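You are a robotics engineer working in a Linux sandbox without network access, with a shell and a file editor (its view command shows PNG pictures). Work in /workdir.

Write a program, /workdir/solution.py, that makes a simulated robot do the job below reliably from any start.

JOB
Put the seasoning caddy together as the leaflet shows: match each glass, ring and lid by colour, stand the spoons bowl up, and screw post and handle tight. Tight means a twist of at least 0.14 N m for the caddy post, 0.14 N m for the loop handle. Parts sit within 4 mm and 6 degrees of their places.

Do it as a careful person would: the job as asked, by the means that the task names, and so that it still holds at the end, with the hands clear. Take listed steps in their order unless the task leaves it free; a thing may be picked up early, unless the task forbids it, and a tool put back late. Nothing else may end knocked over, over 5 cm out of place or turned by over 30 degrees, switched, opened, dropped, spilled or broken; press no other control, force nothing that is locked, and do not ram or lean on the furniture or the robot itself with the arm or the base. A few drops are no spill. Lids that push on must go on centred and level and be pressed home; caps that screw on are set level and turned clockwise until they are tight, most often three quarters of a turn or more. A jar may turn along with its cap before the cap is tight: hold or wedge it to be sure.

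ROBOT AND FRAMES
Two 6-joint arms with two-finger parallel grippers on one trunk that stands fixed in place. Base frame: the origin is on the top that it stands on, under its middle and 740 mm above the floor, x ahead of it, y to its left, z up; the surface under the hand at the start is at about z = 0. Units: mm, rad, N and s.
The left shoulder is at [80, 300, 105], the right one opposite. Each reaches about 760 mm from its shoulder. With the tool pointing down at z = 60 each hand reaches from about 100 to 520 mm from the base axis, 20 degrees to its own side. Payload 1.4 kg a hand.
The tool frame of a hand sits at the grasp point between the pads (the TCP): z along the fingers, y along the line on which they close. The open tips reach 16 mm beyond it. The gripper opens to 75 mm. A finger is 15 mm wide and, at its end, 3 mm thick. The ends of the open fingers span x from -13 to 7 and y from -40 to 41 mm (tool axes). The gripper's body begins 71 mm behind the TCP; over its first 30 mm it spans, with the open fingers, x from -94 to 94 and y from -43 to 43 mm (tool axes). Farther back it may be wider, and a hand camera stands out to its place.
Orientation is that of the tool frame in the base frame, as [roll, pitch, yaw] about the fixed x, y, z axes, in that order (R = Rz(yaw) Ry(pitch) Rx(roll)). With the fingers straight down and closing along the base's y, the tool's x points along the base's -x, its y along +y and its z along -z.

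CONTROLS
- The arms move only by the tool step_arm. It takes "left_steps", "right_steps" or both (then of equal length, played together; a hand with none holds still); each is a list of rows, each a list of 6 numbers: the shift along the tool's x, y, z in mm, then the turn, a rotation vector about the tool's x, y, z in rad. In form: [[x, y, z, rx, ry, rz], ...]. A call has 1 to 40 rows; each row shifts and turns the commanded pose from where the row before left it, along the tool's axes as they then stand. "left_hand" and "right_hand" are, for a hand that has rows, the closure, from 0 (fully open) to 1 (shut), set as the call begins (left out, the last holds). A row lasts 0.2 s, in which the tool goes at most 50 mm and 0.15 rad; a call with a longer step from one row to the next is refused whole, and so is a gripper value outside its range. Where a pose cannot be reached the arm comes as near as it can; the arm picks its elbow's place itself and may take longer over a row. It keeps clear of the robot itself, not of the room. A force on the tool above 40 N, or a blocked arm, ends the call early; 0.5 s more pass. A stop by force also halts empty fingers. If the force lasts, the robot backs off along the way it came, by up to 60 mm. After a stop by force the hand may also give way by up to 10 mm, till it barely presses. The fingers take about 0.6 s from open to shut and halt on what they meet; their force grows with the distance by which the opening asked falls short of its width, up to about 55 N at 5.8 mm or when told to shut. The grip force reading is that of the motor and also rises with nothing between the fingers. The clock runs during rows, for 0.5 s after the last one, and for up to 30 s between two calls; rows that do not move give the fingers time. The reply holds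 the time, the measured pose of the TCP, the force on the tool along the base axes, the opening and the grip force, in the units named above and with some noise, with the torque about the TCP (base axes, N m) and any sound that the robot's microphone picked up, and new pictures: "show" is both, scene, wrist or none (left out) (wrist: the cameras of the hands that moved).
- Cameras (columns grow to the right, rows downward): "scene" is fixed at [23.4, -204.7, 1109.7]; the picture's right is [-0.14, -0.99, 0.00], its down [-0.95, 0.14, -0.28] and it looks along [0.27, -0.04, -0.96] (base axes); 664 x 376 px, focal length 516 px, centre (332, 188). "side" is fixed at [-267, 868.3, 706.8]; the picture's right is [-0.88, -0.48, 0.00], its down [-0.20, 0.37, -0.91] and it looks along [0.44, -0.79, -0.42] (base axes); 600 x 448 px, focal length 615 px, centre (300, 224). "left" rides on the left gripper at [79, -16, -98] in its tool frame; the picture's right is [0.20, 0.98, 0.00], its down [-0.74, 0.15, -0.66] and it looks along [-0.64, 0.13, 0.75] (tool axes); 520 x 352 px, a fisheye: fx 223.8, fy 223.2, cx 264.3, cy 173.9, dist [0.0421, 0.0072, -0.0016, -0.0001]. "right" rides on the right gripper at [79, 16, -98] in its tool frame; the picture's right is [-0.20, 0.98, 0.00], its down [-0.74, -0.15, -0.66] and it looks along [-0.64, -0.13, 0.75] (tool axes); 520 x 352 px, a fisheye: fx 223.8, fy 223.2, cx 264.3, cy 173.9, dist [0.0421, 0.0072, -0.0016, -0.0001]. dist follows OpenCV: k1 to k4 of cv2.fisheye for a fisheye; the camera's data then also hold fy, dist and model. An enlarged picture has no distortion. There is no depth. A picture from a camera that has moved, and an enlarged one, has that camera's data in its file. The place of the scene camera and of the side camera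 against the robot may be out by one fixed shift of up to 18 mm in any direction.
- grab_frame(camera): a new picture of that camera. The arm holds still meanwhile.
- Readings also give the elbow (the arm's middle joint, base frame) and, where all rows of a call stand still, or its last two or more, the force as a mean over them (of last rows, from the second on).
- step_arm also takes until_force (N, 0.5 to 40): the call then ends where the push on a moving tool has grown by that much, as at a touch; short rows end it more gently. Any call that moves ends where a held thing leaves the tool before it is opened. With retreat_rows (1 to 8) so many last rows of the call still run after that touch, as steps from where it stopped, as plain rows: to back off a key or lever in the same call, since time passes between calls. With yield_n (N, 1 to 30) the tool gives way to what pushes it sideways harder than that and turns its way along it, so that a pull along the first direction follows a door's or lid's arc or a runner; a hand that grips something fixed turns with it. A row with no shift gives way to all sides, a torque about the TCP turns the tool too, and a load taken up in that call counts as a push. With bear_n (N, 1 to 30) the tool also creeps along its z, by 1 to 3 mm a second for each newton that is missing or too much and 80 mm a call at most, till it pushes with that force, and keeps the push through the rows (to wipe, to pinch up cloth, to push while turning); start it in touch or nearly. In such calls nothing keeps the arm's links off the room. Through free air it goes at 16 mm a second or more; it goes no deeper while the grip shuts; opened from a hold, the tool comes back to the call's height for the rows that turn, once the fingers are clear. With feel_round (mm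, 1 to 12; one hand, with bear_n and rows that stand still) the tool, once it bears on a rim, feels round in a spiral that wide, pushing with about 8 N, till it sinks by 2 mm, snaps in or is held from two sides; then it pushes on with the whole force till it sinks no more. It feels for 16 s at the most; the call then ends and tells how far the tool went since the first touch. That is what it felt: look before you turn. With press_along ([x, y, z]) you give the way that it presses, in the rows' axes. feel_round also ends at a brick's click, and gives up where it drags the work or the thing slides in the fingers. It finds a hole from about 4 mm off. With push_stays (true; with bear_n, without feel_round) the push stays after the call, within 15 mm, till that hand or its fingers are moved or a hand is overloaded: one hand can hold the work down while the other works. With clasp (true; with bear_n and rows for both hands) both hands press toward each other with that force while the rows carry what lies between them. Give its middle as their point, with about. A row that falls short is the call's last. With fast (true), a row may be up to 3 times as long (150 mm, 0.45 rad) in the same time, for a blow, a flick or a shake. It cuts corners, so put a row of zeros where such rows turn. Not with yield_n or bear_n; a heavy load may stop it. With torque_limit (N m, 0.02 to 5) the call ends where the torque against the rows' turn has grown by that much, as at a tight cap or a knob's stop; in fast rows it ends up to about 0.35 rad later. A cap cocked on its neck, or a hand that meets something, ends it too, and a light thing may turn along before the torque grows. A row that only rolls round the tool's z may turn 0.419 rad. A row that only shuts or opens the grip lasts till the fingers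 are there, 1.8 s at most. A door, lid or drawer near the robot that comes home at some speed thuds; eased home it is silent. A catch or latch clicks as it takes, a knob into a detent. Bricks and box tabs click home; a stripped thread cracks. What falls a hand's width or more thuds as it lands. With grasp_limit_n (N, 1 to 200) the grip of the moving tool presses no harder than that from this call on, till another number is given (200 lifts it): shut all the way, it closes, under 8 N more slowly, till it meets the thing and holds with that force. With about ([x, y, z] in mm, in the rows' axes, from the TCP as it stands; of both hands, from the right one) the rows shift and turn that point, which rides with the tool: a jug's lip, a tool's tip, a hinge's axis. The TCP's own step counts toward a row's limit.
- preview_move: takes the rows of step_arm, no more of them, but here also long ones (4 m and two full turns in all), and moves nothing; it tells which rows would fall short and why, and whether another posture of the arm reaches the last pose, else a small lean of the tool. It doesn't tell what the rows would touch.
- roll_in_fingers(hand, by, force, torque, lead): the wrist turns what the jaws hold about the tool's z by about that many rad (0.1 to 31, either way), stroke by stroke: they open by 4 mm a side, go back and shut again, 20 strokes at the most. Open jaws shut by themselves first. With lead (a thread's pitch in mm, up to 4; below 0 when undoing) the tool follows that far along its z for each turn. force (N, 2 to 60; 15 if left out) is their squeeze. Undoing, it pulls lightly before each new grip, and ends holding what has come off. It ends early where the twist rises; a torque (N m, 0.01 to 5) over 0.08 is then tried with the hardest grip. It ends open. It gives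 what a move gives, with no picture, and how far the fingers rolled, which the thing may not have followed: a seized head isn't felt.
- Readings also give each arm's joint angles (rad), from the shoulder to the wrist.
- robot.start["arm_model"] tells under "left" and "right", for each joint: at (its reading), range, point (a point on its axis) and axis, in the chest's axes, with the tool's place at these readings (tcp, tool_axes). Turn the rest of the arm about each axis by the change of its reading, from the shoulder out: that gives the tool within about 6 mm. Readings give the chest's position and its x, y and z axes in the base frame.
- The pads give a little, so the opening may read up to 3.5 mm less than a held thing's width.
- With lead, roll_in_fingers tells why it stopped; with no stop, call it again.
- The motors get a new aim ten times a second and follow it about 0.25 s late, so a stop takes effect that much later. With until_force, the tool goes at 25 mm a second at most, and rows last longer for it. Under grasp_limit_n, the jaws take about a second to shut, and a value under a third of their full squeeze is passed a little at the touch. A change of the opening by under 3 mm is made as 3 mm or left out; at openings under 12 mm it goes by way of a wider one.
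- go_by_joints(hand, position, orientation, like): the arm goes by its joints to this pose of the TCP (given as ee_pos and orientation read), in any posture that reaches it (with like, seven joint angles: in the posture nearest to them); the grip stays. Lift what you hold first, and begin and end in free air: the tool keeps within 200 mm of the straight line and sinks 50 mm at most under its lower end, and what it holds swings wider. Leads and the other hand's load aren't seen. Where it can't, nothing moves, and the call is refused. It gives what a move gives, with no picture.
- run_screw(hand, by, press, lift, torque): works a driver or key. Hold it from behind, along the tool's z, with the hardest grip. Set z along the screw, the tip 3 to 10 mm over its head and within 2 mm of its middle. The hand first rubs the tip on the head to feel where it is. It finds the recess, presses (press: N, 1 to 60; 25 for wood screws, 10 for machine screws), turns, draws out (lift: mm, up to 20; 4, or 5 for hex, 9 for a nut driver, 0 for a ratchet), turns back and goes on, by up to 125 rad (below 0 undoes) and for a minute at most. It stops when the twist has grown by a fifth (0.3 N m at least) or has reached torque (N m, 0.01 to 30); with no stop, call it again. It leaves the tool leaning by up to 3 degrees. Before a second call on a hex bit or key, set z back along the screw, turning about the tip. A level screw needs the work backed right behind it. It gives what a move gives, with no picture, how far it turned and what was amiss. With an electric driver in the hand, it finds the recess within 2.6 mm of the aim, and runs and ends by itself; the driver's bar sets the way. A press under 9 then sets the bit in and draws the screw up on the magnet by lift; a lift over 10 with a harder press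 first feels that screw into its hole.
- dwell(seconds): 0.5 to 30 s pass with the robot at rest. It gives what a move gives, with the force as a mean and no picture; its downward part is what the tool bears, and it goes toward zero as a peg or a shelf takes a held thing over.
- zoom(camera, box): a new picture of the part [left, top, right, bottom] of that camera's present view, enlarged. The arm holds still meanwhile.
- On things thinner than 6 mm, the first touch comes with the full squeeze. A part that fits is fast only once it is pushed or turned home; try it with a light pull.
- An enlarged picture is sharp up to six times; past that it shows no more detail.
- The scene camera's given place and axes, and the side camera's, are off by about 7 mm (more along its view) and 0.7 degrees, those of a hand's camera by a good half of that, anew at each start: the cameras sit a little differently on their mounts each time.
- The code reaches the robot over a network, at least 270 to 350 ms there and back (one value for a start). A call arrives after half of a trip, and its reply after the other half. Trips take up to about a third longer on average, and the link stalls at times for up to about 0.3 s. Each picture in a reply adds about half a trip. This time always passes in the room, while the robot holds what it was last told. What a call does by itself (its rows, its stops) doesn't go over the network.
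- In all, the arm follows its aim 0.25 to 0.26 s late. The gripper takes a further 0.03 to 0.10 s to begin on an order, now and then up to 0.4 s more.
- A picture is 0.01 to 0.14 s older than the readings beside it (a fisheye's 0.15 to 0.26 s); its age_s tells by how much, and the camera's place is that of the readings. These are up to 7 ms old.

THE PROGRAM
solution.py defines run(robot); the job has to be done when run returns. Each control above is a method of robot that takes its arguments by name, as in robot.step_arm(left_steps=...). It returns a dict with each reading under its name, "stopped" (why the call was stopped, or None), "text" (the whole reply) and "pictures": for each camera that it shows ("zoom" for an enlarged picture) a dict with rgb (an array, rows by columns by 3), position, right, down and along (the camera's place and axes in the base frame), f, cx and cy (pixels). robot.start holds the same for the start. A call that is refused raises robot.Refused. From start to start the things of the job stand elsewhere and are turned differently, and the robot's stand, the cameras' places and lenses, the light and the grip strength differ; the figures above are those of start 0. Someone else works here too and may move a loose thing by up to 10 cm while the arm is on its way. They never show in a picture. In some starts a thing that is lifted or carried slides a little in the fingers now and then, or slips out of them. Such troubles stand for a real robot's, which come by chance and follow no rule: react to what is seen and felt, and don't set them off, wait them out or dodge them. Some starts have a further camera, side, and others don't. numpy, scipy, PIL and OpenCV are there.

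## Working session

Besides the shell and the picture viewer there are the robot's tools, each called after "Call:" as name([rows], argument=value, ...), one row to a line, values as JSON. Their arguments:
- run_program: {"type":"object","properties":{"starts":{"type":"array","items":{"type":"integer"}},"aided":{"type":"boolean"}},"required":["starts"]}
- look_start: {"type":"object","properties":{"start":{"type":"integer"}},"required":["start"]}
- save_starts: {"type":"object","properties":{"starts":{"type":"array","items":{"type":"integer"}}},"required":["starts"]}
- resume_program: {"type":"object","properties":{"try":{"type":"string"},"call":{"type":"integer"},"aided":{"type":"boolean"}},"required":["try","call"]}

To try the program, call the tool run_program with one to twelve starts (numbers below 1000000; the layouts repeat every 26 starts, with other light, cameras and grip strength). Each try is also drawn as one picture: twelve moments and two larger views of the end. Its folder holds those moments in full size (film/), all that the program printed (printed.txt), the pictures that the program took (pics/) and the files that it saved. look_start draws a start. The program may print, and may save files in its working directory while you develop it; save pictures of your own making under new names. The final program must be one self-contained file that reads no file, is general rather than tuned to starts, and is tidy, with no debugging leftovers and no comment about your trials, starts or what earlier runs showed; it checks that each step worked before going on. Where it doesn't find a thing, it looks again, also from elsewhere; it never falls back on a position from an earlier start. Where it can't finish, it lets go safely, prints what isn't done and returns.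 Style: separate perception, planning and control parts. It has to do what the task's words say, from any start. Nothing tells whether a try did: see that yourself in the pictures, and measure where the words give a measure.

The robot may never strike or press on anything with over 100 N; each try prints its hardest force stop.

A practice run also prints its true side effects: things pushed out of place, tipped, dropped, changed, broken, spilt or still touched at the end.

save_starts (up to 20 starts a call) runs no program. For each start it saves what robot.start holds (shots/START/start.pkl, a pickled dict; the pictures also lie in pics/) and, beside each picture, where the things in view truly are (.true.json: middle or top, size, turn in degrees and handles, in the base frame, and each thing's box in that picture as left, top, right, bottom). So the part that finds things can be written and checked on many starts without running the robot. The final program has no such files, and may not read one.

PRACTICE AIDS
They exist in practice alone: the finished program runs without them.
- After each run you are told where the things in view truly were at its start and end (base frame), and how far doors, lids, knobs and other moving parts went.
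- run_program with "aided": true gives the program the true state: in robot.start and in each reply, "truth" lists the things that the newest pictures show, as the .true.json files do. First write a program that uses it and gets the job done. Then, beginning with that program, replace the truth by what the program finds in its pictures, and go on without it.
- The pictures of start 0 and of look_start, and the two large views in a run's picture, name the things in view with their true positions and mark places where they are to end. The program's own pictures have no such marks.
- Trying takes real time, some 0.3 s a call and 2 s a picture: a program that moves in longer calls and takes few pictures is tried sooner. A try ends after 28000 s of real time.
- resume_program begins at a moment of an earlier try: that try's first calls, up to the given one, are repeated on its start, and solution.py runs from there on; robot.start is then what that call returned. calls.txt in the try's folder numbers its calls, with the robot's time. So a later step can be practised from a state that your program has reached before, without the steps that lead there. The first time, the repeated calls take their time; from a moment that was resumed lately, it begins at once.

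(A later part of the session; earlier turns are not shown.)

```bash
cd /workdir && head -300 src/50_plan.py
```

```text
# ======================================================================================
# Planning: clearance, grasps and routes
# ======================================================================================

JOINT_MARGIN = 2.5 * DEG


def column(*steps):
    """A stack of cylinders, each given by its radius and the height of its top."""
    bottoms = [0] + [top for _, top in steps]
    corners = [corner for (radius, top), bottom in zip(steps, bottoms)
               for corner in ((radius, bottom), (radius, top))]
    return Lathe([(*corner, HAND) for corner in [(0, 0), *corners, (0, bottoms[-1])]])


# The room that the robot keeps free round its trunk and round the base of each arm.
ROBOT_PARTS = [(Shape(column((58, 60), (35, 600))), np.eye(4))] + [
    (Shape(column((69, 118), (42, 220)), box(64, 224, 63, HAND)), shift(3) @ shift(*arm.base[:2]))
    for arm in KINEMATICS.values()]


def hand_spheres(opening):
    """Centres (tool axes) and radii of spheres that fill the fingers, palm, wrist and camera."""
    spheres, table = [], np.array(FINGER[::-1], float)
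    for z in (14.5, 10, 5, -1, -8, -16, -25, -34, -43, -52):
        near, far, thick, thin = (np.interp(z, table[:, 0], values) for values in table.T[1:])
        for share in np.linspace(0, 1, 2 + int((near - far) / 11)):
            radius = (thick + share * (thin - thick)) / 2
            x = near - radius + share * (far - near + 2 * radius)
            spheres += [(x, side * (opening / 2 + radius), z, radius) for side in (-1, 1)]
    spheres += [(x, y, -79, 12) for x in np.linspace(-83, -3, 6) for y in np.linspace(-32, 32, 5)]
    spheres += [(x, y, -62, 9) for x in np.linspace(-84, -2, 6)
                for y in np.linspace(-1, 1, 4) * max(opening / 2 + 16, 23)]
    spheres += [(-44, 0, z, 36) for z in (-105, -135, -165)] + [(-82, 0, -98, 20)]
    spheres += [(x, 0, -112, 14) for x in (5, 25, 45, 62)] + [(85, y, -105, 21) for y in (-16, 16)]
    spheres = np.array(spheres, float)
    return spheres[:, :3], spheres[:, 3]


def gaps(centres, radii, obstacles, enough=40.0):
    """For each row of spheres, the least gap to the obstacles, up to enough."""
    gap = np.full(centres.shape[:-1], enough)
    radii = np.broadcast_to(radii, gap.shape)
    for shape, pose in obstacles:
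        near = norm(centres - apply(pose, shape.centre)) < shape.radius + radii + enough
        if near.any():
            distance = shape.distance(apply(inverse(pose), centres[near])) - radii[near]
            gap[near] = np.minimum(gap[near], distance)
    return gap.min(axis=-1)


def heading_of(tool):
    return np.arctan2(-tool[..., 0, 1], tool[..., 1, 1])


def tilt_of(tool):
    return np.arctan2(-tool[..., 2, 0], -tool[..., 2, 2])


def grip_pose(place, heading, tilt):
    """Tool pose that has the finger ends at a place."""
    return shift(*place) @ attitude(heading, tilt) @ shift(*-GRIP_POINT)


@dataclass
class Grip:
    """A way to take a part: at which of its points, how wide it is there, and, unless it is
    round, along which direction of its own the hand heads. Only in a square grip does the
    part's axis lie along the pads. lift keeps the fingertips off the table, and barred is a range
    of tilts against the axis at which the fingers would shut on a wider piece of the part."""
    point: tuple
    width: float
    along: tuple = None
    penalty: float = 0.0
    square: bool = True
    lift: float = 0.0
    barred: tuple = (0.0, 0.0)

    @property
    def pick_opening(self):
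        return min(75.0, self.width + 22)

    @property
    def release_opening(self):
        return min(75.0, self.width + 9)

    def place(self, pose):
        """Where the finger ends go for a part at this pose."""
        return apply(pose, self.point) + [0, 0, self.lift]

    def overhang(self, part, pose):
        """How far a part at this pose stands up between the fingers."""
        return apply(pose, part.shape.points)[:, 2].max() - self.place(pose)[2]

    def headings(self, pose):
        """The two headings that suit a part at this pose, or None if all do."""
        if self.along is None:
            return None
        return bearing_of(pose[:3, :3] @ self.along) + np.array([0, math.pi])


@dataclass
class Seat:
    """Where a part belongs: its place on a base (None: the table), how deep it goes in, its play
    there, what to look at to find the place, and how closely the part has to be lined up with it.
    It is pushed home with a force or let go for the last of the way, the drop."""
    base: Thing
    place: tuple
    depth: float
    play: np.ndarray
    landmarks: tuple
    tolerance: float = 0.9
    push: float = 5.0
    drop: float = 0.0
    threaded: bool = False
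    attitude: np.ndarray = None

    @property
    def position(self):
        return np.array(self.place, float) if self.base is None else apply(self.base.pose, self.place)

    def pose(self, spin=0.0, height=0.0):
        """The part's pose on the seat, turned and raised; without an attitude it is upright."""
        rest = np.eye(4) if self.attitude is None else self.attitude
        return shift(*self.position + [0, 0, height]) @ turn("z", spin) @ rest

    def holds(self, part):
        """Whether the part has been seen to sit here; on a thread it may yet stand proud."""
        offset = part.pose[:3, 3] - self.position
        return (part.sure and part.parent is self.base and norm(offset[:2]) < 3.5
                and -4.0 < offset[2] < 2.5 + THREAD_START * self.threaded
                and slant_of(part.pose) < 5.5 * DEG)

    def spin_cost(self, spin):
        return 8 * wrap(spin)**2 * (self.attitude is not None)

    def lifts(self):
        """Heights over the seat through which the hand has to bring the part straight down."""
        return np.linspace(self.drop, max(self.depth + 10, self.drop + 30), 4)


@dataclass
class Pick:
    """How one hand is to take a part."""
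    hand: str
    grip: Grip
    heading: float
    tilt: float
    cost: float = 0.0


@dataclass
class Swing:
    """The range of headings through which a hand can turn a part, clockwise from first to last,
    and how it can come down on the part and rise from it."""
    tilt: float
    first: float
    last: float
    entry: Pick


@dataclass
class Step:
    """One part to fit: where it goes, how hard it is gripped, and how, standing or lying.
    tried holds the picks so far, and offers counts the tries at the seat since the last pick."""
    part: Thing
    seat: Seat
    squeeze: float
    standing: list
    lying: list = None
    tried: list = field(default_factory=list)
    offers: int = 0
    done: bool = False

    def grips(self, pose):
        return self.lying if self.lying and is_lying(pose) else self.standing


OWN_X, OWN_Y, OWN_Z = np.eye(3)
GLASS_GRIPS = (
    [Grip((0, 0, 58), 54)],
    [Grip((0, 0, height), 53.5, OWN_Z, abs(height - 46) / 8) for height in (46, 58, 34, 22)])
POST_GRIPS = (
    [Grip((0, 0, 32), 22), Grip((0, 0, 44), 22, penalty=3.0)],
    [Grip((0, 0, height), 22, OWN_Z, abs(height - 32) / 5) for height in (32, 42, 22, 12)]
    + [Grip((0, 0, 32), POST_TOP, OWN_X, 3.0, square=False)])
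HANDLE_GRIPS = (
    [Grip((0, 0, 41), 58, OWN_Y), Grip((0, 0, 41), 9, OWN_X, 1.0)],
    [Grip((0, 0, LOOP_CENTRE), 58, OWN_Z, lift=1.5)]
    + [Grip(apply(shift(z=LOOP_CENTRE) @ wire, 24.4 * OWN_Z), 9.5, wire[:3, 0], square=False, lift=1.5)
       for wire in turn("y", np.arange(-2, 3) * 45 * DEG)])
SPOON_GRIPS = (
    [Grip((0, 0, 65), 8.7, turn("z", askew * DEG)[:3, 0], (askew / 25)**2)
     for askew in (0, -18, 18, -34, 34)],
    [Grip((0, 0, height), 8.7, OWN_Z, (52 - height) / 8, lift=4.7, barred=(-20 * DEG, 52 * DEG))
     for height in (52, 36, 20)])


def leaflet_steps(world):
    """The steps in the leaflet's order. Of like parts, those go first that have to go farthest
    from the arm beside them, so that the hand need not reach over the others."""
    foot, frame, post = world.foot, world.frame, world.post
    caddy = (frame, foot)

    def nearness(part, place):
        base = KINEMATICS["right" if part.pose[1, 3] < 0 else "left"].base[:2]
        return -norm(foot.pose[:2, 3] + frame.pose[:2, :2] @ place - base)

    def in_turn(parts):
        return sorted(RINGS, key=lambda colour: nearness(parts[colour], RINGS[colour]))

    seat = Seat(foot, (0, 0, FOOT_TOP), STUD_TOP - FOOT_TOP, spread(0.2, 0, 0, 2 * DEG), (foot,),
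                attitude=turn("z", yaw_of(frame.pose)))
    yield Step(frame, seat, 45, [Grip((0, 0, 43.5), 27)])

    seat = Seat(foot, (0, 0, FOOT_TOP + HUB_TOP), 12, spread(0.2, 0.6, 0.3 * DEG, 0), caddy,
                threaded=True)
    yield Step(post, seat, 45, *POST_GRIPS)

    for colour in in_turn(world.glasses):
        seat = Seat(frame, (*RINGS[colour], 0), RING_TOP, spread(0.6, 0), caddy, tolerance=1.2)
        yield Step(world.glasses[colour], seat, 35, *GLASS_GRIPS)

    for colour in in_turn(world.lids):
        glass = world.glasses[colour]
        seat = Seat(glass, (0, 0, GLASS_TOP - PLUG_DEPTH), PLUG_DEPTH, spread(0.3, 0.6, 0.6 * DEG, 0),
                    (*caddy, glass), push=10)
        yield Step(world.lids[colour], seat, 30, [Grip((0, 0, 22), 19)])

    seat = Seat(post, (0, 0, POST_SHOULDER), 12, spread(0.2, 0.6, 0.6 * DEG, 3 * DEG), (*caddy, post),
                threaded=True)
    yield Step(world.handle, seat, 45, *HANDLE_GRIPS)

    for spoon, tube in zip(sorted(world.spoons, key=lambda spoon: -norm(spoon.pose[:2, 3])),
                           sorted(TUBES, key=lambda tube: nearness(world.rack, tube))):
        seat = Seat(frame, (*tube, TUBE_FLOOR), TUBE_TOP - TUBE_FLOOR,
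                    spread(0.4, 0.4, 1.2 * DEG, 8 * DEG), (*world.lids.values(), *caddy), drop=20)
        yield Step(spoon, seat, 25, *SPOON_GRIPS)


class Planner:
    """Judges tool poses by reach and clearance in the world as it is estimated."""

    TILT_STEP = 5 * DEG
    TILTS = np.arange(-11, 19) * TILT_STEP
    SPINS = np.arange(-36, 36) * 5 * DEG
    RADII = ((0, 800), (0, 420), (0, 330), (230, 800), (0, 240))

    def __init__(self, world):
        self.world = world

    def obstacles(self, *without):
        """All that stands about, apart from things in a hand."""
        return [(thing.shape, thing.pose) for thing in self.world.things
                if thing.found and thing not in without and thing.chain()[-1].parent is None]

    def joints(self, hand, poses):
        """Joint angles as the arm would read them."""
        return KINEMATICS[hand].joints(poses) - self.world.tools[hand].errors[:6]

    def reach(self, hand, poses):
        return KINEMATICS[hand].margin(self.joints(hand, poses))

    def within_limits(self, hand, poses):
        """The poses, with the wrist swung out and drawn in as far as the limits demand."""
        kinematics = KINEMATICS[hand]
        joints = kinematics.limited(kinematics.tool(self.joints(hand, poses)), 0.8 * JOINT_MARGIN)
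        return kinematics.tool(joints + self.world.tools[hand].errors[:6])

    def clearance(self, hand, poses, opening, obstacles, load=None):
        """Least gap of hand, forearm and load (a thing in the hand) at each of the tool poses.
        The robot keeps clear of itself by its readings, so that gap is reckoned from these too."""
        kinematics = KINEMATICS[hand]
        centres, radii = hand_spheres(opening)
        may_touch_table = 10.0 * (centres[:, 2] > 0)
        if load is not None:
            centres = np.vstack([centres, apply(load.local, load.shape.points[::2])])
        radii = np.r_[radii, np.full(len(centres) - len(radii), 2.0), [42] * 5]

        def spheres(joints):
            links = kinematics.links(joints)
            elbow, wrist, knuckle = (links[k][..., :3, 3] for k in (2, 3, 4))
            arm = [wrist + share * (elbow - wrist) for share in (0, 0.2, 0.4)]
            arm += [(knuckle + wrist) / 2, knuckle + 45 * links[3][..., :3, 0]]
            return np.concatenate([apply(links[-1], centres), np.stack(arm, axis=-2)], axis=-2)

        true, read = spheres(kinematics.joints(poses)), spheres(self.joints(hand, poses))
        table = true[..., 2] - radii + np.pad(may_touch_table, (0, len(radii) - len(may_touch_table)))
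        own = np.minimum(gaps(read, radii, ROBOT_PARTS, 22.0), gaps(true, radii, ROBOT_PARTS, 16.0) + 6)
        return np.min([table.min(axis=-1), gaps(true, radii, obstacles), 2 * own - 2], axis=0)

    def costs(self, hand, poses, opening, lifts, obstacles, own=(), lenient=False):
        """Cost of each tool pose, from which the hand has to rise by the lifts and should be able
        to rise farther. own are the obstacles that the open fingers may pass closely."""
        margin, grace = (0.3 * JOINT_MARGIN, 2.0) if lenient else (JOINT_MARGIN, 0.0)
        raised = shift(z=np.reshape(lifts, (-1,) + (1,) * (poses.ndim - 2))) @ poses
        reach = self.reach(hand, raised).min(axis=0)
        usable, gap = reach > margin, np.full(reach.shape, np.inf)
```

```bash
cd /workdir && tail -n +301 src/50_plan.py; cat src/60_control.py
```

```text
        for level in raised:
            if usable.any():
                here = self.clearance(hand, level[usable], opening, obstacles) + grace
                gap[usable] = np.minimum(here, gap[usable])
                usable &= gap > 1.0
        if own and usable.any():
            centres, radii = hand_spheres(opening + 30)
            gap[usable] = np.minimum(gap[usable], gaps(apply(poses[usable], centres), radii, own) + 4)
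        roll, tilt = self.joints(hand, poses)[..., 5], tilt_of(poses)
        cramped = np.maximum(margin - self.reach(hand, shift(z=45) @ raised[-1]), 0)
        cost = (30 / np.maximum(gap, 0.1) + 8 * DEG / np.maximum(reach, 1e-3) + 12 * cramped
                + 0.5 * roll**2 + 4 * (tilt - 15 * DEG)**2 + 40 * np.maximum(tilt - 50 * DEG, 0)**2)
        return np.where(usable & (gap > 1.0), cost, np.inf)

    def headings(self, hand, place):
        return KINEMATICS[hand].bearing(place) + np.arange(-11, 12) * 10 * DEG

    def stances(self, hand, place, headings, *details):
        """Cost of each tilt (rows) and heading (columns) for having the finger ends at a place."""
        return self.costs(hand, grip_pose(place, headings[None], self.TILTS[:, None]), *details)

    # ---- picking and placing ----------------------------------------------------------

    def pick(self, step, pose, seat, tried=(), lenient=False):
        """The best way to take a part at this pose so that the same hand can bring it to a seat,
        or None. Ways that were tried before are shunned."""
        part, goal, best = step.part, seat.pose(), None
        obstacles, righting = self.obstacles(part), slant_of(pose) - slant_of(goal)
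        grips = [grip for grip in step.grips(pose) if grip.square or abs(righting) < 30 * DEG]
        for hand, grip in itertools.product(HANDS, grips):
            source, target = grip.place(pose), grip.place(goal)
            headings, ends = grip.headings(pose), self.headings(hand, target)
            headings = self.headings(hand, source) if headings is None else headings
            lifts = np.linspace(0, min(grip.overhang(part, pose) + 12, 40), 3)
            own = [(part.shape, pose)] if grip.square else []
            taking = self.stances(hand, source, headings, grip.pick_opening, lifts, obstacles, own, lenient)
            if not np.isfinite(taking).any():
                continue
            placing = self.stances(hand, target, ends, grip.release_opening, seat.lifts(), obstacles)
            for row, index in np.argwhere(np.isfinite(taking)):
                heading, tilt = headings[index], self.TILTS[row]
                leaning = math.cos(heading - bearing_of(pose[:3, 2]))
                later = row + round(leaning * righting / self.TILT_STEP)
                if not 0 <= later < len(self.TILTS) or (
                        grip.barred[0] < tilt + leaning * slant_of(pose) < grip.barred[1]):
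                    continue
                spins = ends - heading - yaw_of(goal) + yaw_of(pose)
                cost = taking[row, index] + (placing[later] + seat.spin_cost(spins)).min() + grip.penalty
                cost += sum(5 * math.exp(-(wrap(heading - old.heading)**2 + (tilt - old.tilt)**2) / 0.2)
                            for old in tried if old.hand == hand)
                if cost < (np.inf if best is None else best.cost):
                    best = Pick(hand, grip, heading, tilt, cost)
        return best

    def plan(self, step):
        """How to take a part, and where to bring it: to its seat or, if that is too awkward, to a
        spot on the table from which it can go on."""
        part, best, least = step.part, None, np.inf
        for lenient in (False, True):
            for seat in itertools.chain([step.seat], self.table_seats(part)):
                pick = self.pick(step, part.pose, seat, step.tried, lenient)
                cost = np.inf if pick is None else pick.cost
                if seat is not step.seat and cost < least:
                    onward = self.pick(step, seat.pose(), step.seat)
                    cost += np.inf if onward is None else onward.cost - 3
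                if cost < least:
                    best, least = (pick, seat), cost
                if least < (15 if is_lying(part.pose) else 60):
                    break
            if best:
                return best
        raise Trouble(f"no hand can bring the {part.name} to its place")

    def spin(self, hand, load, grip, seat):
        """The best turn about the vertical at which the hand can bring its load to a seat, or None."""
        costs = self.costs(hand, seat.pose(self.SPINS) @ inverse(load.local), grip.release_opening,
                           seat.lifts(), self.obstacles(), lenient=True) + seat.spin_cost(self.SPINS)
        while np.isfinite(costs.min()):
            spin = self.SPINS[costs.argmin()]
            hover = self.hover(hand, load, seat, spin)
            if self._best_path(hand, self.world.tools[hand].pose, hover, load) is not None:
                return spin
            costs[np.abs(wrap(self.SPINS - spin)) < 30 * DEG] = np.inf
        return None

    def table_seats(self, part):
        """Some free spots on the table, the handiest first, each with the ways in which a part
        can rest there."""
        spots = grid((190, 390), (-360, 361), 40.0) + [0, 0, 20]
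        room = gaps(spots[:, None], part.shape.radius, self.obstacles(part) + ROBOT_PARTS, 70.0)
        out = np.min([norm(spots[:, :2] - arm.base[:2]) for arm in KINEMATICS.values()], axis=0)
        worth = room - 0.2 * np.abs(out - 270) - 0.05 * norm(spots - part.pose[:3, 3])
        worth[room < 20] = -np.inf
        attitudes = [] if part.shape is SPOON else [None]
        if part.lying and is_lying(part.pose):
            attitudes += list(turn("z", np.arange(4) * math.pi / 2) @ part.lying_pose())
        for _ in range(6):
            spot = spots[worth.argmax()] * [1, 1, 0]
            for rest in attitudes if np.isfinite(worth.max()) else ():
                yield Seat(None, tuple(spot), 0.0, ON_TABLE, (), tolerance=5.0, attitude=rest)
            worth[norm(spots[:, :2] - spot[:2]) < 110] = -np.inf

    def swing(self, part, grips, nearby):
        """The best way to turn a seated part; a hand that is nearby is preferred."""
        obstacles, best, best_worth = self.obstacles(part), None, -np.inf
        loose = Grip(grips[0].point, max(grip.width for grip in grips))
        place, is_round = loose.place(part.pose), grips[0].along is None
        for hand in HANDS:
            headings = self.headings(hand, place)
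            entries = self.stances(hand, place, headings, loose.pick_opening, (0, 20, 45, 65), obstacles)
            row, index = np.unravel_index(entries.argmin(), entries.shape)
            entry = Pick(hand, loose, headings[index], self.TILTS[row], entries.min())
            turning = self.stances(hand, place, headings, loose.pick_opening, (-6, 6), obstacles)
            for tilt, usable in zip(self.TILTS, np.isfinite(turning + entry.cost)):
                run = np.flatnonzero(usable)
                for run in np.split(run, np.flatnonzero(np.diff(run) > 1) + 1) if usable[index] else ():
                    sweep = headings[run[-1]] - headings[run[0]]
                    used = min(sweep if is_round else (sweep + 1e-6) // (math.pi / 2) * math.pi / 2, math.pi)
                    worth = used + 0.3 * (sweep - used) - 1.5 * (abs(tilt) + tilt**2) + 0.25 * (hand in nearby)
                    if index in run and used > 40 * DEG and worth > best_worth:
                        middle = (headings[run[-1]] + headings[run[0]]) / 2
                        best, best_worth = Swing(tilt, middle + used / 2, middle - used / 2, entry), worth
        if best is None:
            raise Trouble(f"no hand can turn the {part.name}")
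        return best

    # ---- routes -----------------------------------------------------------------------

    @staticmethod
    def _sweep(hand, start, end, height, radius, veer):
        """Poses that rise from start, swing round the arm's base at a height, keeping within a
        range of radii, and come down to end; and how far along the way each of them is.
        With veer, the path runs that far to the side between its ends."""
        kinematics, corners = KINEMATICS[hand], []
        for pose in (start, end):
            bearing = kinematics.bearing(pose[:3, 3])
            corners.append([bearing, norm(pose[:2, 3] - kinematics.base[:2]), pose[2, 3],
                            bearing + wrap(heading_of(pose) - bearing)])
        (bearing_a, out_a, z_a, heading_a), (bearing_b, out_b, z_b, heading_b) = corners
        high_a, high_b = max(z_a, height), max(z_b, height)
        stops = np.array([(0, out_a, z_a, 0), (0, out_a, min(high_a, z_a + 30), 0),
                          (0, np.clip(out_a, *radius), high_a, veer), (1, np.clip(out_b, *radius), high_b, veer),
                          (1, out_b, min(high_b, z_b + 30), 0), (1, out_b, z_b, 0)])
        swing = abs(bearing_b - bearing_a) * max(out_a, out_b) + 200 * abs(heading_b - heading_a)
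        tilting = step_between(start, turn("z", heading_a - heading_b) @ end) * [0, 0, 0, 1, 1, 1]
        length = np.r_[0, np.cumsum(norm(np.diff(stops, axis=0) * [swing + 200 * norm(tilting), 1, 1, 1]))]
        along = np.unique(np.r_[np.linspace(0, length[-1], 2 + int(length[-1] / 15)), length])
        share, out, z, aside = (np.interp(along, length, values) for values in stops.T)
        bearing = bearing_a + share * (bearing_b - bearing_a) + aside / out
        poses = turn("z", share * (heading_b - heading_a)) @ start @ twist(np.outer(share, tilting))
        poses[:, :3, 3] = np.c_[kinematics.base[0] + out * np.cos(bearing),
                                kinematics.base[1] + out * np.sin(bearing), z]
        return poses, along

    def _best_path(self, hand, start, end, load):
        """The lowest path that keeps well clear and does not tip a filled load, or None."""
        obstacles, opening = self.obstacles(), self.world.openings[hand]
        at_start, at_end = self.clearance(hand, np.array([start, end]), opening, obstacles, load)
        least_reach = min(1 * DEG, self.reach(hand, np.array([start, end])).min() - 0.1 * DEG)
        best, best_lack, lowest = None, 45.0, min(start[2, 3], end[2, 3])
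        heights = np.arange(lowest, max(320, lowest + 1), 20)
        for veer, height, radius in itertools.product((0, -70, 70, -140, 140), heights, self.RADII):
            lack = 0.02 * (height - lowest) + 5.0 * bool(veer) + 0.01 * abs(veer)
            if lack >= best_lack:
                continue
            poses, along = self._sweep(hand, start, end, height, radius, veer)
            poses[1:-1] = self.within_limits(hand, poses[1:-1])
            if load in self.world.glasses.values() and not is_lying(load.pose):
                tipping = math.acos(min((poses @ load.local)[:, 2, 2].min(), 1))
                lack += max(tipping / DEG - 12, 0) if tipping < 28 * DEG else np.inf
            if lack >= best_lack or self.reach(hand, poses).min() < least_reach:
                continue
            gap = self.clearance(hand, poses, opening, obstacles, load)
            wanted, needed = (np.minimum(at_start + slope * along, at_end + slope * (along[-1] - along))
                              .clip(max=most) for slope, most in ((0.3, 26), (0.05, 8)))
            lack += max(0.0, (wanted - 1 - gap).max())
            if lack < best_lack and (gap > needed - 3).all():
                best, best_lack = poses, lack
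        return best

    def route(self, hand, start, end, load=None):
        path = self._best_path(hand, start, end, load)
        if path is None:
            raise Trouble(f"no clear way for the {hand} arm")
        return path

    def clearest(self, hand, poses, opening, load=None):
        """The first of these poses that leaves ample room, or else the roomiest."""
        poses = self.within_limits(hand, poses)
        gap = self.clearance(hand, poses, opening, self.obstacles(), load)
        gap[self.reach(hand, poses) < 1 * DEG] = -np.inf
        return poses[(np.minimum(gap, 22) - 0.3 * np.arange(len(gap))).argmax()]

    def lookout(self, hand, pose, opening, distance):
        """A clear pose drawn back from this one, from which the camera sees the same place."""
        shares = np.array([0.7, 0.5, 0.3, 0.0, 0.0])
        lifts = distance * np.array([0.5, 0.65, 0.8, 1.0, 0.4])
        return self.clearest(hand, shift(z=lifts) @ pose @ shift(z=-distance * shares), opening)

    def hover(self, hand, load, seat, spin):
        """A clear pose for the load a little over its seat, out from the middle of the caddy."""
        outward = (seat.position - self.world.foot.pose[:3, 3]) * [1, 1, 0]
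        outward = outward / max(norm(outward), 40.0)
        offsets = [out * outward + [0, 0, seat.depth + up] for up in (24, 40, 60) for out in (0, 9, 18)]
        poses = shift(*np.transpose(offsets)) @ seat.pose(spin) @ inverse(load.local)
        return self.clearest(hand, poses, self.world.openings[hand], load)

    def rise(self, hand, pose, load):
        """A path straight up until hand and load are in the clear."""
        poses = self.within_limits(hand, shift(z=np.arange(0, 111, 10)) @ pose)
        gap = self.clearance(hand, poses, self.world.openings[hand], self.obstacles(), load)
        least = 3 if load is None else 0
        return poses[:least + 1 + np.minimum(gap[least:], 20).argmax()]

    def aside(self, hand, pose, load):
        """A pose at this height, as far round from the caddy as the table goes."""
        base = KINEMATICS[hand].base
        swing = wrap(KINEMATICS[hand].sign * -40 * DEG - KINEMATICS[hand].bearing(pose[:3, 3]))
        pose = shift(*base) @ turn("z", swing) @ shift(*-base) @ pose
        return self.clearest(hand, shift(z=np.arange(0, 100, 20)) @ pose, self.world.openings[hand], load)

    def overviews(self, hand):
        """Clear tool poses from which the hand's camera sees the whole caddy, from two sides."""
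        place = self.world.foot.pose[:3, 3]
        for side in (-1, 1):
            heading = KINEMATICS[hand].bearing(place) + side * 35 * DEG
            poses = shift(*place) @ turn("z", heading) @ shift(-130, 0, np.arange(190, 280, 20))
            yield self.clearest(hand, poses @ attitude(0.0, 20 * DEG), 75.0)

    def outlook(self, part, eyes, nearby):
        """A hand and a clear tool pose from which its camera has a part in full view, from another
        side than from those eyes; or None. A hand that is nearby is preferred."""
        tilts, options = np.arange(-30, 61, 15)[:, None] * DEG, []
        for hand, distance in itertools.product(HANDS, (110, 150, 200)):
            poses = attitude(self.headings(hand, part.middle)[None, 1::2], tilts)
            poses = (shift(*part.middle) @ poses @ shift(z=-distance)).reshape(-1, 4, 4)
            costs = self.costs(hand, poses, 75.0, (0,), self.obstacles()) + distance / 25 - 4 * (hand in nearby)
            options += [(cost, hand, pose) for cost, pose in zip(costs, poses) if np.isfinite(cost)]
        for _, hand, pose in sorted(options, key=lambda option: option[0]):
            camera = pose @ self.world.cameras[hand].local
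            sight, to_camera = unit(camera[:3, 3] - part.middle), inverse(camera)
            if all(sight @ unit(eye - part.middle) < math.cos(35 * DEG) for eye in eyes):
                scene = [(shape, to_camera @ place) for shape, place in self.obstacles(part)]
                depth = cast_rays(scene, apply(to_camera @ part.pose, part.shape.points))[0]
                if np.mean(depth < 0.98) < 0.25:
                    return hand, pose
        return None

    @staticmethod
    def parking(hand):
        side = -KINEMATICS[hand].sign
        return shift(60, 600 * side, 230) @ attitude(side * math.pi / 2, 25 * DEG)

    def viewpoints(self, hand):
        """Tool poses from which the hand's camera overlooks its part of the table."""
        base, side = KINEMATICS[hand].base, -KINEMATICS[hand].sign
        bearings = side * np.array([35, -45, 0]) * DEG
        places = shift(base[0] + 270 * np.cos(bearings), base[1] + 270 * np.sin(bearings), 220)
        return self.within_limits(hand, places @ attitude(bearings - side * math.pi / 2, -20 * DEG))


# ======================================================================================
# Control
# ======================================================================================

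EMPTY = 2.5


class OutOfReach(Trouble):
    """The arm could not get to a pose."""


def pose_distance(first, second):
    """Distance between poses in mm, with a turn counted by its arc at the arm's length."""
    step = step_between(first, second)
    return math.hypot(norm(step[:3]), 300 * norm(step[3:]))


class Arm:
    """Drives one arm. Poses given to it are true ones; command is the pose that the motors aim
    at, in terms of the readings."""

    FRICTION_BAND = np.array([0.22, 0.55, 0.5, 0.35, 0.3, 0.3]) * DEG
    STIFFNESS = np.array([100.0, 110.0, 110.0, 18.0, 14.0, 14.0])
    STILL = [0.0] * 6

    def __init__(self, robot, world, hand):
        self.robot, self.world, self.hand = robot, world, hand
        self.tool, self.reply = world.tools[hand], robot.start
        self.command, self.load, self.grip, self.bearing = self.tool.reading, None, None, 0.0

    @property
    def pose(self):
        return self.tool.pose

    @property
    def opening(self):
        return self.reply[f"{self.hand}_opening"]

    def _step(self, rows, command, **options):
        """Plays rows that end at this command; gives the reason if they were cut short."""
        try:
            self.reply = self.robot.step_arm(**{f"{self.hand}_steps": rows}, **options)
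        except self.robot.Refused as refusal:
            raise Trouble(f"a move of the {self.hand} arm was refused: {refusal}") from refusal
        self.tool.reading = read_pose(self.reply, self.hand)
        self.world.openings[self.hand] = self.opening
        stopped = self.reply["stopped"] or ("out of reach" in self.reply["text"] and "out of reach")
        self.command = self.tool.reading if stopped else command
        return stopped

    def _drive(self, commands, may_stop=False, **options):
        """Sends the rows that lead through these commands; tells whether a touch or twist that
        was asked for stopped them. Any other stop is trouble."""
        longest = np.array([48.0, 0.145]) * (3 if options.get("fast") else 1)
        kinematics, path = self.tool.kinematics, [self.command]
        for command in commands:
            start = path[-1]
            step = step_between(start, kinematics.tool(kinematics.limited(command, 0.5 * DEG)))
            count = max(1, math.ceil((norm(step.reshape(2, 3)) / longest).max()))
            path += [start @ twist(step * (k + 1) / count) for k in range(count)]
        for first in range(0, len(path) - 1, 40):
            pairs = list(zip(path[first:first + 40], path[first + 1:]))
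            rows = [step_between(*pair).round(5).tolist() for pair in pairs]
            stopped = self._step(rows, pairs[-1][1], **options)
            if stopped and "on the row's line" in self.reply["text"]:
                passed = [blend(*pair, share) for pair in pairs for share in np.linspace(0, 1, 9)]
                self.command = min(passed, key=lambda pose: pose_distance(pose, self.tool.reading))
            if self.load is not None and self.opening < EMPTY:
                raise Trouble(f"the {self.load.name} has slipped out of the fingers")
            if stopped and not (may_stop and "asked" in stopped):
                kind = OutOfReach if stopped == "out of reach" else Trouble
                raise kind(f"the {self.hand} arm was stopped: {stopped}")
            if stopped:
                return True
        return False

    def _closure(self, opening):
        return {f"{self.hand}_hand": float(np.clip(1 - opening / 75, 0, 1))}

    def _command_for(self, pose, push=0.0):
        """The command under which the springy arm rests at a pose, carrying its load, bearing down
        as it is to and pushing straight down with this much more."""
        kinematics, weight = self.tool.kinematics, self.tool.payload - (self.bearing + push) / 9.81
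        joints = kinematics.joints(self.tool.reading_for(pose))
        load = kinematics.weight_torques(joints, weight) - kinematics.weight_torques(joints, 0)
        return kinematics.tool(joints - load / self.STIFFNESS)

    def _timed(self, poses, speed, steady=False):
        """Commands, one for each row, along a path; unless steady, it starts and ends gently."""
        path = [self.command] + [self._command_for(pose) for pose in poses]
        lengths = [pose_distance(*pair) + 1e-6 for pair in zip(path, path[1:])]
        along = np.r_[0, np.cumsum(lengths)]
        count = math.ceil(along[-1] / (0.2 * speed) + 0.5)
        clock = np.arange(1, count + 1) / count
        progress = clock if steady else clock - 0.4 * np.sin(2 * math.pi * clock) / (2 * math.pi)
        places = np.interp(progress * along[-1], along, np.arange(len(path)))
        index = np.minimum(places.astype(int), len(lengths) - 1)
        return [blend(path[k], path[k + 1], place - k) for k, place in zip(index, places)]

    def _tremor(self, command, rows):
        """Commands that shake the joints less and less, which takes out their friction."""
        kinematics = self.tool.kinematics
        swings = 2.4 * (1 - np.arange(rows + 1) / rows) * (-1)**np.arange(rows + 1)
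        return list(kinematics.tool(kinematics.joints(command) + np.outer(swings, self.FRICTION_BAND)))

    def follow(self, poses, speed=150.0, steady=False, **options):
        """Moves along true poses at about this speed (mm/s)."""
        return self._drive(self._timed(poses, speed, steady), **options)

    def settle(self, poses, tolerance, speed=60.0, tries=2, rows=8, **options):
        """Moves along the poses and comes to rest exactly at the last one. Where the arm rests
        tells what it is really aiming at."""
        tip = GRIP_POINT if self.load is None else self.load.local[:3, 3]
        for attempt in range(tries):
            approach = [] if attempt else self._timed(poses, speed)
            try:
                self._drive(approach + self._tremor(self._command_for(poses[-1]), rows), **options)
            except OutOfReach:
                if pose_distance(self.pose, poses[-1]) > 20:
                    raise
                self.follow(poses[-1:], 60.0)
                return
            error = apply(self.pose, tip) - apply(poses[-1], tip)
            self.command = blend(self.command, self._command_for(self.pose), 0.8 if norm(error) > 2 else 0.6)
            if norm(error[:2]) < tolerance and abs(error[2]) < 2.5:
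                break

    def lower(self, pose):
        """Goes down to a pose, ready to stop at a touch, and makes up for the arm's trailing."""
        self.follow([shift(z=-1.5) @ pose], 25.0, until_force=12)
        trailing = self.pose[2, 3] - pose[2, 3]
        if trailing > 2.5:
            self._drive([shift(z=-min(trailing, 6)) @ self.command])

    def press(self, pose, force):
        """Goes down to a pose and pushes on from there, until it meets this force."""
        below = shift(z=-3) @ pose
        pushing = [self._command_for(below, push) for push in np.linspace(0, 6 + 1.5 * force, 8)[1:]]
        self._drive(self._timed([pose, below], 25.0) + pushing, until_force=force, may_stop=True)

    def wiggle(self, pose, radius, push):
        """Pushes down while circling round a pose, to find a hole or to free a jam."""
        share = np.linspace(0, 1, 19)
        angle, out = 6 * math.pi * share, radius * np.minimum(1, 2.5 * np.minimum(share + 0.1, 1 - share))
        self._drive([self._command_for(place @ pose, push)
                     for place in shift(out * np.cos(angle), out * np.sin(angle))])

    def bear_down(self, pose, force):
        """Leans on what the fingers hold at this pose with about this force, until relax."""
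        self.bearing = force
        self.follow([pose], 80.0)

    def relax(self):
        """Stops pushing on whatever the tool is touching."""
        self.bearing = 0.0
        if pose_distance(self.command, self.tool.reading) > 4:
            self._drive([blend(self.command, self.tool.reading, share) for share in (0.5, 0.9)])

    def open(self, opening):
        self._step([self.STILL], self.command, **self._closure(opening))

    def still_holds(self):
        """Lets the fingers go on shutting and tells whether anything is between them."""
        self.open(0.0)
        return self.opening >= EMPTY

    def close(self, force):
        """Shuts the fingers with this force and gives the width between them."""
        self._step([self.STILL], self.command, grasp_limit_n=force, **self._closure(0))
        return self.opening
```

```bash
cd /workdir && cat src/70_job.py
```

```text
# ======================================================================================
# The job
# ======================================================================================

HARDEST_GRIP, STEADYING_FORCE, TIGHT_TWIST, MOST_TURNS, ATTEMPTS = 60.0, 15.0, 0.22, 7, 12


class Job:
    def __init__(self, robot):
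        self.world = World(robot)
        self.planner = Planner(self.world)
        self.arms = {hand: Arm(robot, self.world, hand) for hand in HANDS}
        self.parked, self.steps = set(), []

    @property
    def active(self):
        return [hand for hand in HANDS if hand not in self.parked]

    # ---- getting about and finding things ---------------------------------------------

    def clear_view(self):
        """Lifts both hands from where they start and swings them out of the scene camera's view."""
        for hand, arm in self.arms.items():
            raised = self.planner.within_limits(hand, shift(z=30) @ arm.pose)
            high = shift(*raised[:2, 3], 230) @ attitude(heading_of(raised), 25 * DEG)
            arm.follow([raised, *self.planner.route(hand, self.planner.within_limits(hand, high),
                                                    self.planner.parking(hand))])
            self.world.calibrate_camera(hand)
            self.parked.add(hand)

    def park(self, arm):
        if arm.hand not in self.parked:
            arm.settle(self.planner.route(arm.hand, arm.pose, self.planner.parking(arm.hand)), 10.0, 180, rows=4)
            self.parked.add(arm.hand)

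    def travel(self, arm, pose, opening=None):
        for other in self.arms.values():
            if other is not arm:
                self.park(other)
        self.parked.discard(arm.hand)
        arm.follow(self.planner.route(arm.hand, arm.pose, pose, arm.load), 180 if arm.load is None else 100)
        if opening is not None and abs(opening - arm.opening) > 3:
            arm.open(opening)

    def look_around(self, wanted):
        """Goes on searching while any of these things is missing: with an arm moved, which may
        have hidden it from the scene camera, and with the camera of that hand."""
        eye = self.world.cameras["scene"].pose[:3, 3]
        hands = sorted(HANDS, key=lambda hand: norm(eye - KINEMATICS[hand].base))
        for index, hand in itertools.product(range(3), hands):
            for camera in ("scene", hand):
                if all(thing.sure for thing in wanted):
                    return
                if camera == "scene":
                    self.travel(self.arms[hand], self.planner.viewpoints(hand)[index], 75.0)
                self.world.survey(camera)

    def examine(self, part):
        """Takes close looks at a part from different sides; tells whether it is there."""
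        eyes, seen = [], False
        while len(eyes) < 3 + seen and (outlook := self.planner.outlook(part, eyes, self.active)):
            hand, pose = outlook
            self.travel(self.arms[hand], pose, 75.0)
            eyes.append(self.world.cameras[hand].pose[:3, 3])
            if seen and self.world.look(hand, *part.chain()[::-1])[-1]:
                break
            seen = self.world.identify(hand, part) or seen
        return seen

    def locate(self, part):
        """Makes sure where a part is that has gone astray."""
        if not self.examine(part):
            self.world.rule_out(part)
            for arm in self.arms.values():
                self.park(arm)
            self.world.survey()
            self.look_around([part])
            if not (part.sure and self.examine(part)):
                self.doubt(part)

    @staticmethod
    def doubt(thing):
        thing.sure = False
        raise Trouble(f"the {thing.name} is not seen where it should be")

    # ---- taking a part ----------------------------------------------------------------

    def gripping(self, part, pick, lift=0.0):
        """Tool pose for taking a part as it is now estimated, raised by a lift."""
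        headings = pick.grip.headings(part.pose)
        heading = pick.heading + (0 if headings is None else wrap(headings[0] - pick.heading, math.pi))
        pose = shift(z=lift) @ grip_pose(pick.grip.place(part.pose), heading, pick.tilt)
        return self.planner.within_limits(pick.hand, pose)

    def sight(self, arm, part):
        """Looks at a part and at what it stands on."""
        if not self.world.look(arm.hand, *part.chain()[::-1])[-1]:
            self.doubt(part)

    def overlook(self, part, pick):
        """Looks at a part from a little way off."""
        arm, opening = self.arms[pick.hand], pick.grip.pick_opening
        over = self.gripping(part, pick, pick.grip.overhang(part, part.pose))
        self.travel(arm, self.planner.lookout(arm.hand, over, opening, 80), opening)
        self.sight(arm, part)

    def approach(self, part, pick):
        """Brings the open fingers down round a part, looking twice on the way."""
        self.overlook(part, pick)
        arm, top = self.arms[pick.hand], pick.grip.overhang(part, part.pose)
        arm.settle(self.planner.route(arm.hand, arm.pose, self.gripping(part, pick, top + 12)), 2.0, 100)
        self.sight(arm, part)
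        if norm(arm.pose[:2, 3] - self.gripping(part, pick)[:2, 3]) > 4:
            arm.follow([self.gripping(part, pick, top + 8)], 40)
        flat = pick.grip.place(part.pose)[2] < apply(part.pose, part.shape.points)[:, 2].min() + 15
        arm.lower(self.gripping(part, pick, -3.0 * flat))
        if flat:
            arm.bear_down(self.gripping(part, pick, -3.0), 3.0)
        print("grip error", step_between(self.gripping(part, pick), arm.pose))

    def shut(self, arm, part, grip, squeeze):
        width = arm.close(squeeze)
        print("width", width, arm.reply[f"{arm.hand}_finger_force"])
        if not -4.5 < width - grip.width < 3:
            part.sure = False
            raise Trouble(f"the fingers shut to {width:.0f} mm on the {part.name}")

    def take(self, step, pick):
        part, arm = step.part, self.arms[pick.hand]
        print("pick", part.name, pick.hand, pick.grip, round(pick.heading / DEG), round(pick.tilt / DEG), round(pick.cost, 1))
        step.tried.append(pick)
        self.approach(part, pick)
        self.shut(arm, part, pick.grip, step.squeeze)
        lift = max(45.0, step.seat.depth + 10 if part.parent is step.seat.base else 0.0)
        self.world.gripped(arm.hand, part, pick.grip)
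        arm.load, arm.grip, arm.bearing, step.offers = part, pick.grip, 0.0, 0
        arm.follow(self.planner.within_limits(arm.hand, shift(z=np.linspace(0, lift, 5)[1:]) @ arm.pose), 50)
        self.world.look(arm.hand, part)
        return arm

    # ---- setting a part down ----------------------------------------------------------

    @staticmethod
    def holding(arm, seat, spin, height):
        """Tool pose that holds the load this far over its seat."""
        return seat.pose(spin, height) @ inverse(arm.load.local)

    def inspect(self, arm, seat, part):
        """Looks at a part and its seat, and gives its height over the seat. A held part may be hidden."""
        *landmarks, seen = self.world.look(arm.hand, *seat.landmarks, part)
        if False in landmarks and True not in landmarks:
            self.doubt(seat.base.chain()[-1])
        if not seen and not part.held:
            self.doubt(part)
        print("offset", part.pose[:3, 3] - seat.position, "slant %.1f" % (slant_of(part.pose) / DEG), "force", arm.reply[f"{arm.hand}_contact_force"])
        return part.pose[2, 3] - seat.pose()[2, 3]

    def line_up(self, arm, seat, spin):
        self.travel(arm, self.planner.hover(arm.hand, arm.load, seat, spin))
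        self.inspect(arm, seat, arm.load)
        for _ in range(4):
            if self.planner.reach(arm.hand, self.holding(arm, seat, spin, seat.depth + 5)) < 0:
                raise Trouble(f"the {arm.load.name} cannot be held upright over its place")
            arm.settle([self.holding(arm, seat, spin, seat.depth + 5)], seat.tolerance)
            self.inspect(arm, seat, arm.load)
            goal, pose = seat.pose(spin), arm.load.pose
            if norm((pose - goal)[:2, 3]) < 1.3 * seat.tolerance and slant_of(inverse(goal) @ pose) < 2.5 * DEG:
                return

    def insert(self, arm, seat, spin):
        """Brings the load down into its seat, feeling round for the way in where it stops short."""
        home = seat.drop + THREAD_START * seat.threaded
        for more, radius in ((0, 0), (2, 2.5), (5, 4.5)):
            if radius:
                arm.wiggle(self.holding(arm, seat, spin, height - 3), radius, 3.0)
            if seat.drop:
                arm.follow([self.holding(arm, seat, spin, home - 3)], 25, until_force=5 + more, may_stop=True)
            else:
                arm.press(self.holding(arm, seat, spin, home), seat.push + more)
            height = self.inspect(arm, seat, arm.load)
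            print("pressed to %.1f" % height)
            if height < home + (6 if seat.drop else 2.5) or seat.base is None:
                return
        raise Trouble(f"the {arm.load.name} stops {height - home:.0f} mm short of its place")

    def withdraw(self, arm, part, grip):
        """Lifts the open fingers clear of a part."""
        lifts = np.linspace(5, grip.overhang(part, part.pose) + 25, 5)
        arm.follow(self.planner.within_limits(arm.hand, shift(z=lifts) @ arm.pose), 60)

    def release(self, arm, seat):
        part = arm.load
        arm.relax()
        arm.open(arm.grip.release_opening)
        arm.load = None
        self.world.let_go(arm.hand, part, seat)
        self.withdraw(arm, part, arm.grip)
        self.inspect(arm, seat, part)

    def set_down(self, arm, seats):
        """Puts the load on the first of these seats to which the hand can bring it."""
        for seat in seats:
            spin = self.planner.spin(arm.hand, arm.load, arm.grip, seat)
            if spin is not None:
                self.line_up(arm, seat, spin)
                self.insert(arm, seat, spin)
                return self.release(arm, seat)
        raise Trouble(f"there is no place for the {arm.load.name}")

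    def bring(self, step):
        """Brings a part to its seat or to a better place on the table. That is also where it goes
        to be gripped anew if it does not get into its seat."""
        part, seat = step.part, step.seat
        arm = next((arm for arm in self.arms.values() if arm.load is part), None)
        if arm is None:
            pick, seat = self.planner.plan(step)
            arm = self.take(step, pick)
        step.offers += 1
        first = [seat] if step.offers < 3 else []
        self.set_down(arm, itertools.chain(first, self.planner.table_seats(part), [step.seat]))

    # ---- screwing ---------------------------------------------------------------------

    @staticmethod
    def regrip(step, swing):
        """The grip and heading that leave the most room for turning."""
        def heading(grip):
            suited = grip.headings(step.part.pose)
            return swing.first + (0 if suited is None else 0.1 - (swing.first + 0.1 - suited[0]) % math.pi)

        grip = max(step.standing, key=heading)
        return grip, heading(grip)

    @staticmethod
    def round_about(part, grip, start, end):
        """Tool poses about a part's axis from one (heading, tilt) to another."""
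        headings, tilts = np.linspace(start, end, 2 + int(norm(np.subtract(end, start)) / (5 * DEG))).T
        return grip_pose(grip.place(part.pose), headings, tilts)

    def stroke(self, step, swing, stance, speed):
        """Goes back round a part with open fingers, grips it and turns it clockwise. Gives the
        angle turned, the stance at the end, and whether the twist stopped it."""
        part, arm, (grip, heading) = step.part, self.arms[swing.entry.hand], self.regrip(step, swing)
        arm.settle(self.round_about(part, grip, stance, (heading, swing.tilt)), 3.0, 400,
                   tries=1, rows=4, fast=True)
        self.shut(arm, part, grip, HARDEST_GRIP)
        before = heading_of(arm.pose)
        path = self.round_about(part, grip, (heading, swing.tilt), (swing.last, swing.tilt))
        weight = 9.81 * sum(thing.mass for thing in self.world.things if self.world.foot in thing.chain())
        arm.bear_down(path[0], max(3.0, STEADYING_FORCE - weight))
        print("bearing", arm.reply[f"{arm.hand}_contact_force"], arm.reply[f"{arm.hand}_wrist_torque"])
        stopped = arm.follow(path, speed, torque_limit=TIGHT_TWIST, may_stop=True, steady=True)
        turned = 1 - wrap(heading_of(arm.pose) - before + 1)
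        print("stroke turned %.0f" % (turned / DEG), stopped, "torque", arm.reply[f"{arm.hand}_wrist_torque"], "force", arm.reply[f"{arm.hand}_contact_force"])
        arm.relax()
        arm.open(swing.entry.grip.pick_opening)
        self.world.screwed(part, turned)
        return turned, (heading - turned, swing.tilt), stopped

    def screw(self, step):
        """Turns a seated part until the twist has twice stopped the hand, with the part right down."""
        part, swing = step.part, self.planner.swing(step.part, step.standing, self.active)
        print("swing", swing.entry.hand, np.array([swing.tilt, swing.first, swing.last, swing.entry.heading, swing.entry.tilt]) / DEG)
        arm, grip = self.arms[swing.entry.hand], swing.entry.grip
        entry, stance = (swing.entry.heading, swing.entry.tilt), (swing.entry.heading, swing.tilt)
        self.approach(part, swing.entry)
        arm.follow(self.round_about(part, grip, entry, stance))
        snug, tight, total = False, False, 0.0
        while not tight and total < MOST_TURNS * 2 * math.pi:
            turned, stance, stopped = self.stroke(step, swing, stance, 100 if snug else 210)
            down = self.inspect(arm, step.seat, part) < 1.5
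            snug, tight = stopped and down, stopped and down and snug and turned < 30 * DEG
            total += max(turned, 1.0)
        back = (swing.entry.heading, swing.tilt)
        arm.follow([*self.round_about(part, grip, stance, back), *self.round_about(part, grip, back, entry)], 200)
        self.withdraw(arm, part, grip)
        if not tight:
            raise Trouble(f"the {part.name} does not get tight")

    # ---- the whole job ----------------------------------------------------------------

    def back_off(self, arm, seat):
        """Takes the hand up from whatever it was doing; it keeps a load that it still has."""
        if arm.load is not None and not arm.still_holds():
            self.world.lose(arm.hand, arm.load, seat)
            arm.load = None
        arm.relax()
        if arm.load is None:
            arm.open(min(75.0, arm.opening + 16))
        rise = self.planner.rise(arm.hand, arm.pose, arm.load)
        arm.follow(rise, 60)

    def recover(self, step):
        """After trouble: gets the hands clear and finds out anew where things are."""
        for arm in map(self.arms.get, self.active):
            self.back_off(arm, step.seat)
            if arm.load is None:
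                self.park(arm)
            elif self.world.missing():
                self.travel(arm, self.planner.aside(arm.hand, arm.pose, arm.load))
            else:
                return
        astray = not step.part.sure
        self.world.survey()
        if astray and step.part.dropped or not step.part.sure:
            self.locate(step.part)

    def defer_fallen(self, step):
        """A spoon that has fallen over waits for the last tube, which is the easiest to get at."""
        for other in self.steps:
            if (other.part.shape is step.part.shape is SPOON and is_lying(step.part.pose) and not step.part.held
                    and not other.done and not is_lying(other.part.pose)):
                step.part, other.part, step.tried = other.part, step.part, []

    def perform(self, step):
        """Fits one part, starting over after each trouble."""
        troubled = not step.part.sure
        for _ in range(ATTEMPTS):
            try:
                if troubled:
                    self.recover(step)
                troubled = False
                self.defer_fallen(step)
                if not step.seat.holds(step.part):
                    self.bring(step)
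                if step.seat.holds(step.part):
                    if step.seat.threaded:
                        checkpoint("screw")
                        self.screw(step)
                    self.world.secured(step.part)
                    step.done = True
                    return
            except Trouble as trouble:
                print(f"Trouble: {trouble}.")
                troubled = True
        raise Trouble(f"the {step.part.name} could not be fitted")

    def begin(self):
        self.clear_view()
        self.world.survey()
        needed = [thing for thing in self.world.things if thing is not self.world.leaflet]
        self.look_around(needed)
        for thing in needed:
            if not thing.found:
                raise Trouble(f"the {thing.name} is not found")
        self.steps = list(leaflet_steps(self.world))

    def review(self):
        """Looks the caddy over. A part on which nothing rests and which is not seen in its place
        counts as not done."""
        world = self.world
        unseen = [step for step in self.steps if all(thing.parent is not step.part for thing in world.things)]
        for hand in sorted(HANDS, key=self.parked.__contains__):
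            for pose in self.planner.overviews(hand):
                if unseen:
                    self.travel(self.arms[hand], pose, 75.0)
                    seen = world.look(hand, world.foot, world.frame, *(step.part for step in unseen))[2:]
                    unseen = [step for step, there in zip(unseen, seen)
                              if not (there and step.seat.holds(step.part))]
        for step in unseen:
            step.done = step.part.sure = False

    def assemble(self):
        self.begin()
        for step in self.steps:
            self.perform(step)
        self.review()
        for step in self.steps:
            if not step.done:
                self.perform(step)

    def stand_down(self, arm):
        """Puts down whatever a hand still holds and takes the hand away."""
        for _ in range(3):
            try:
                if arm.hand not in self.parked:
                    self.back_off(arm, None)
                    if arm.load is not None:
                        self.set_down(arm, self.planner.table_seats(arm.load))
                    self.park(arm)
            except Trouble as trouble:
                print(f"Trouble: {trouble}.")


def run(robot):
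    job = Job(robot)
    try:
        job.assemble()
    except Trouble as trouble:
        print(f"Giving up: {trouble}.")
    for arm in job.arms.values():
        job.stand_down(arm)
    undone = [step.part.name for step in job.steps if not step.done] if job.steps else ["everything"]
    print(f"Not done: {', '.join(undone)}." if undone else "The caddy is assembled.")
```

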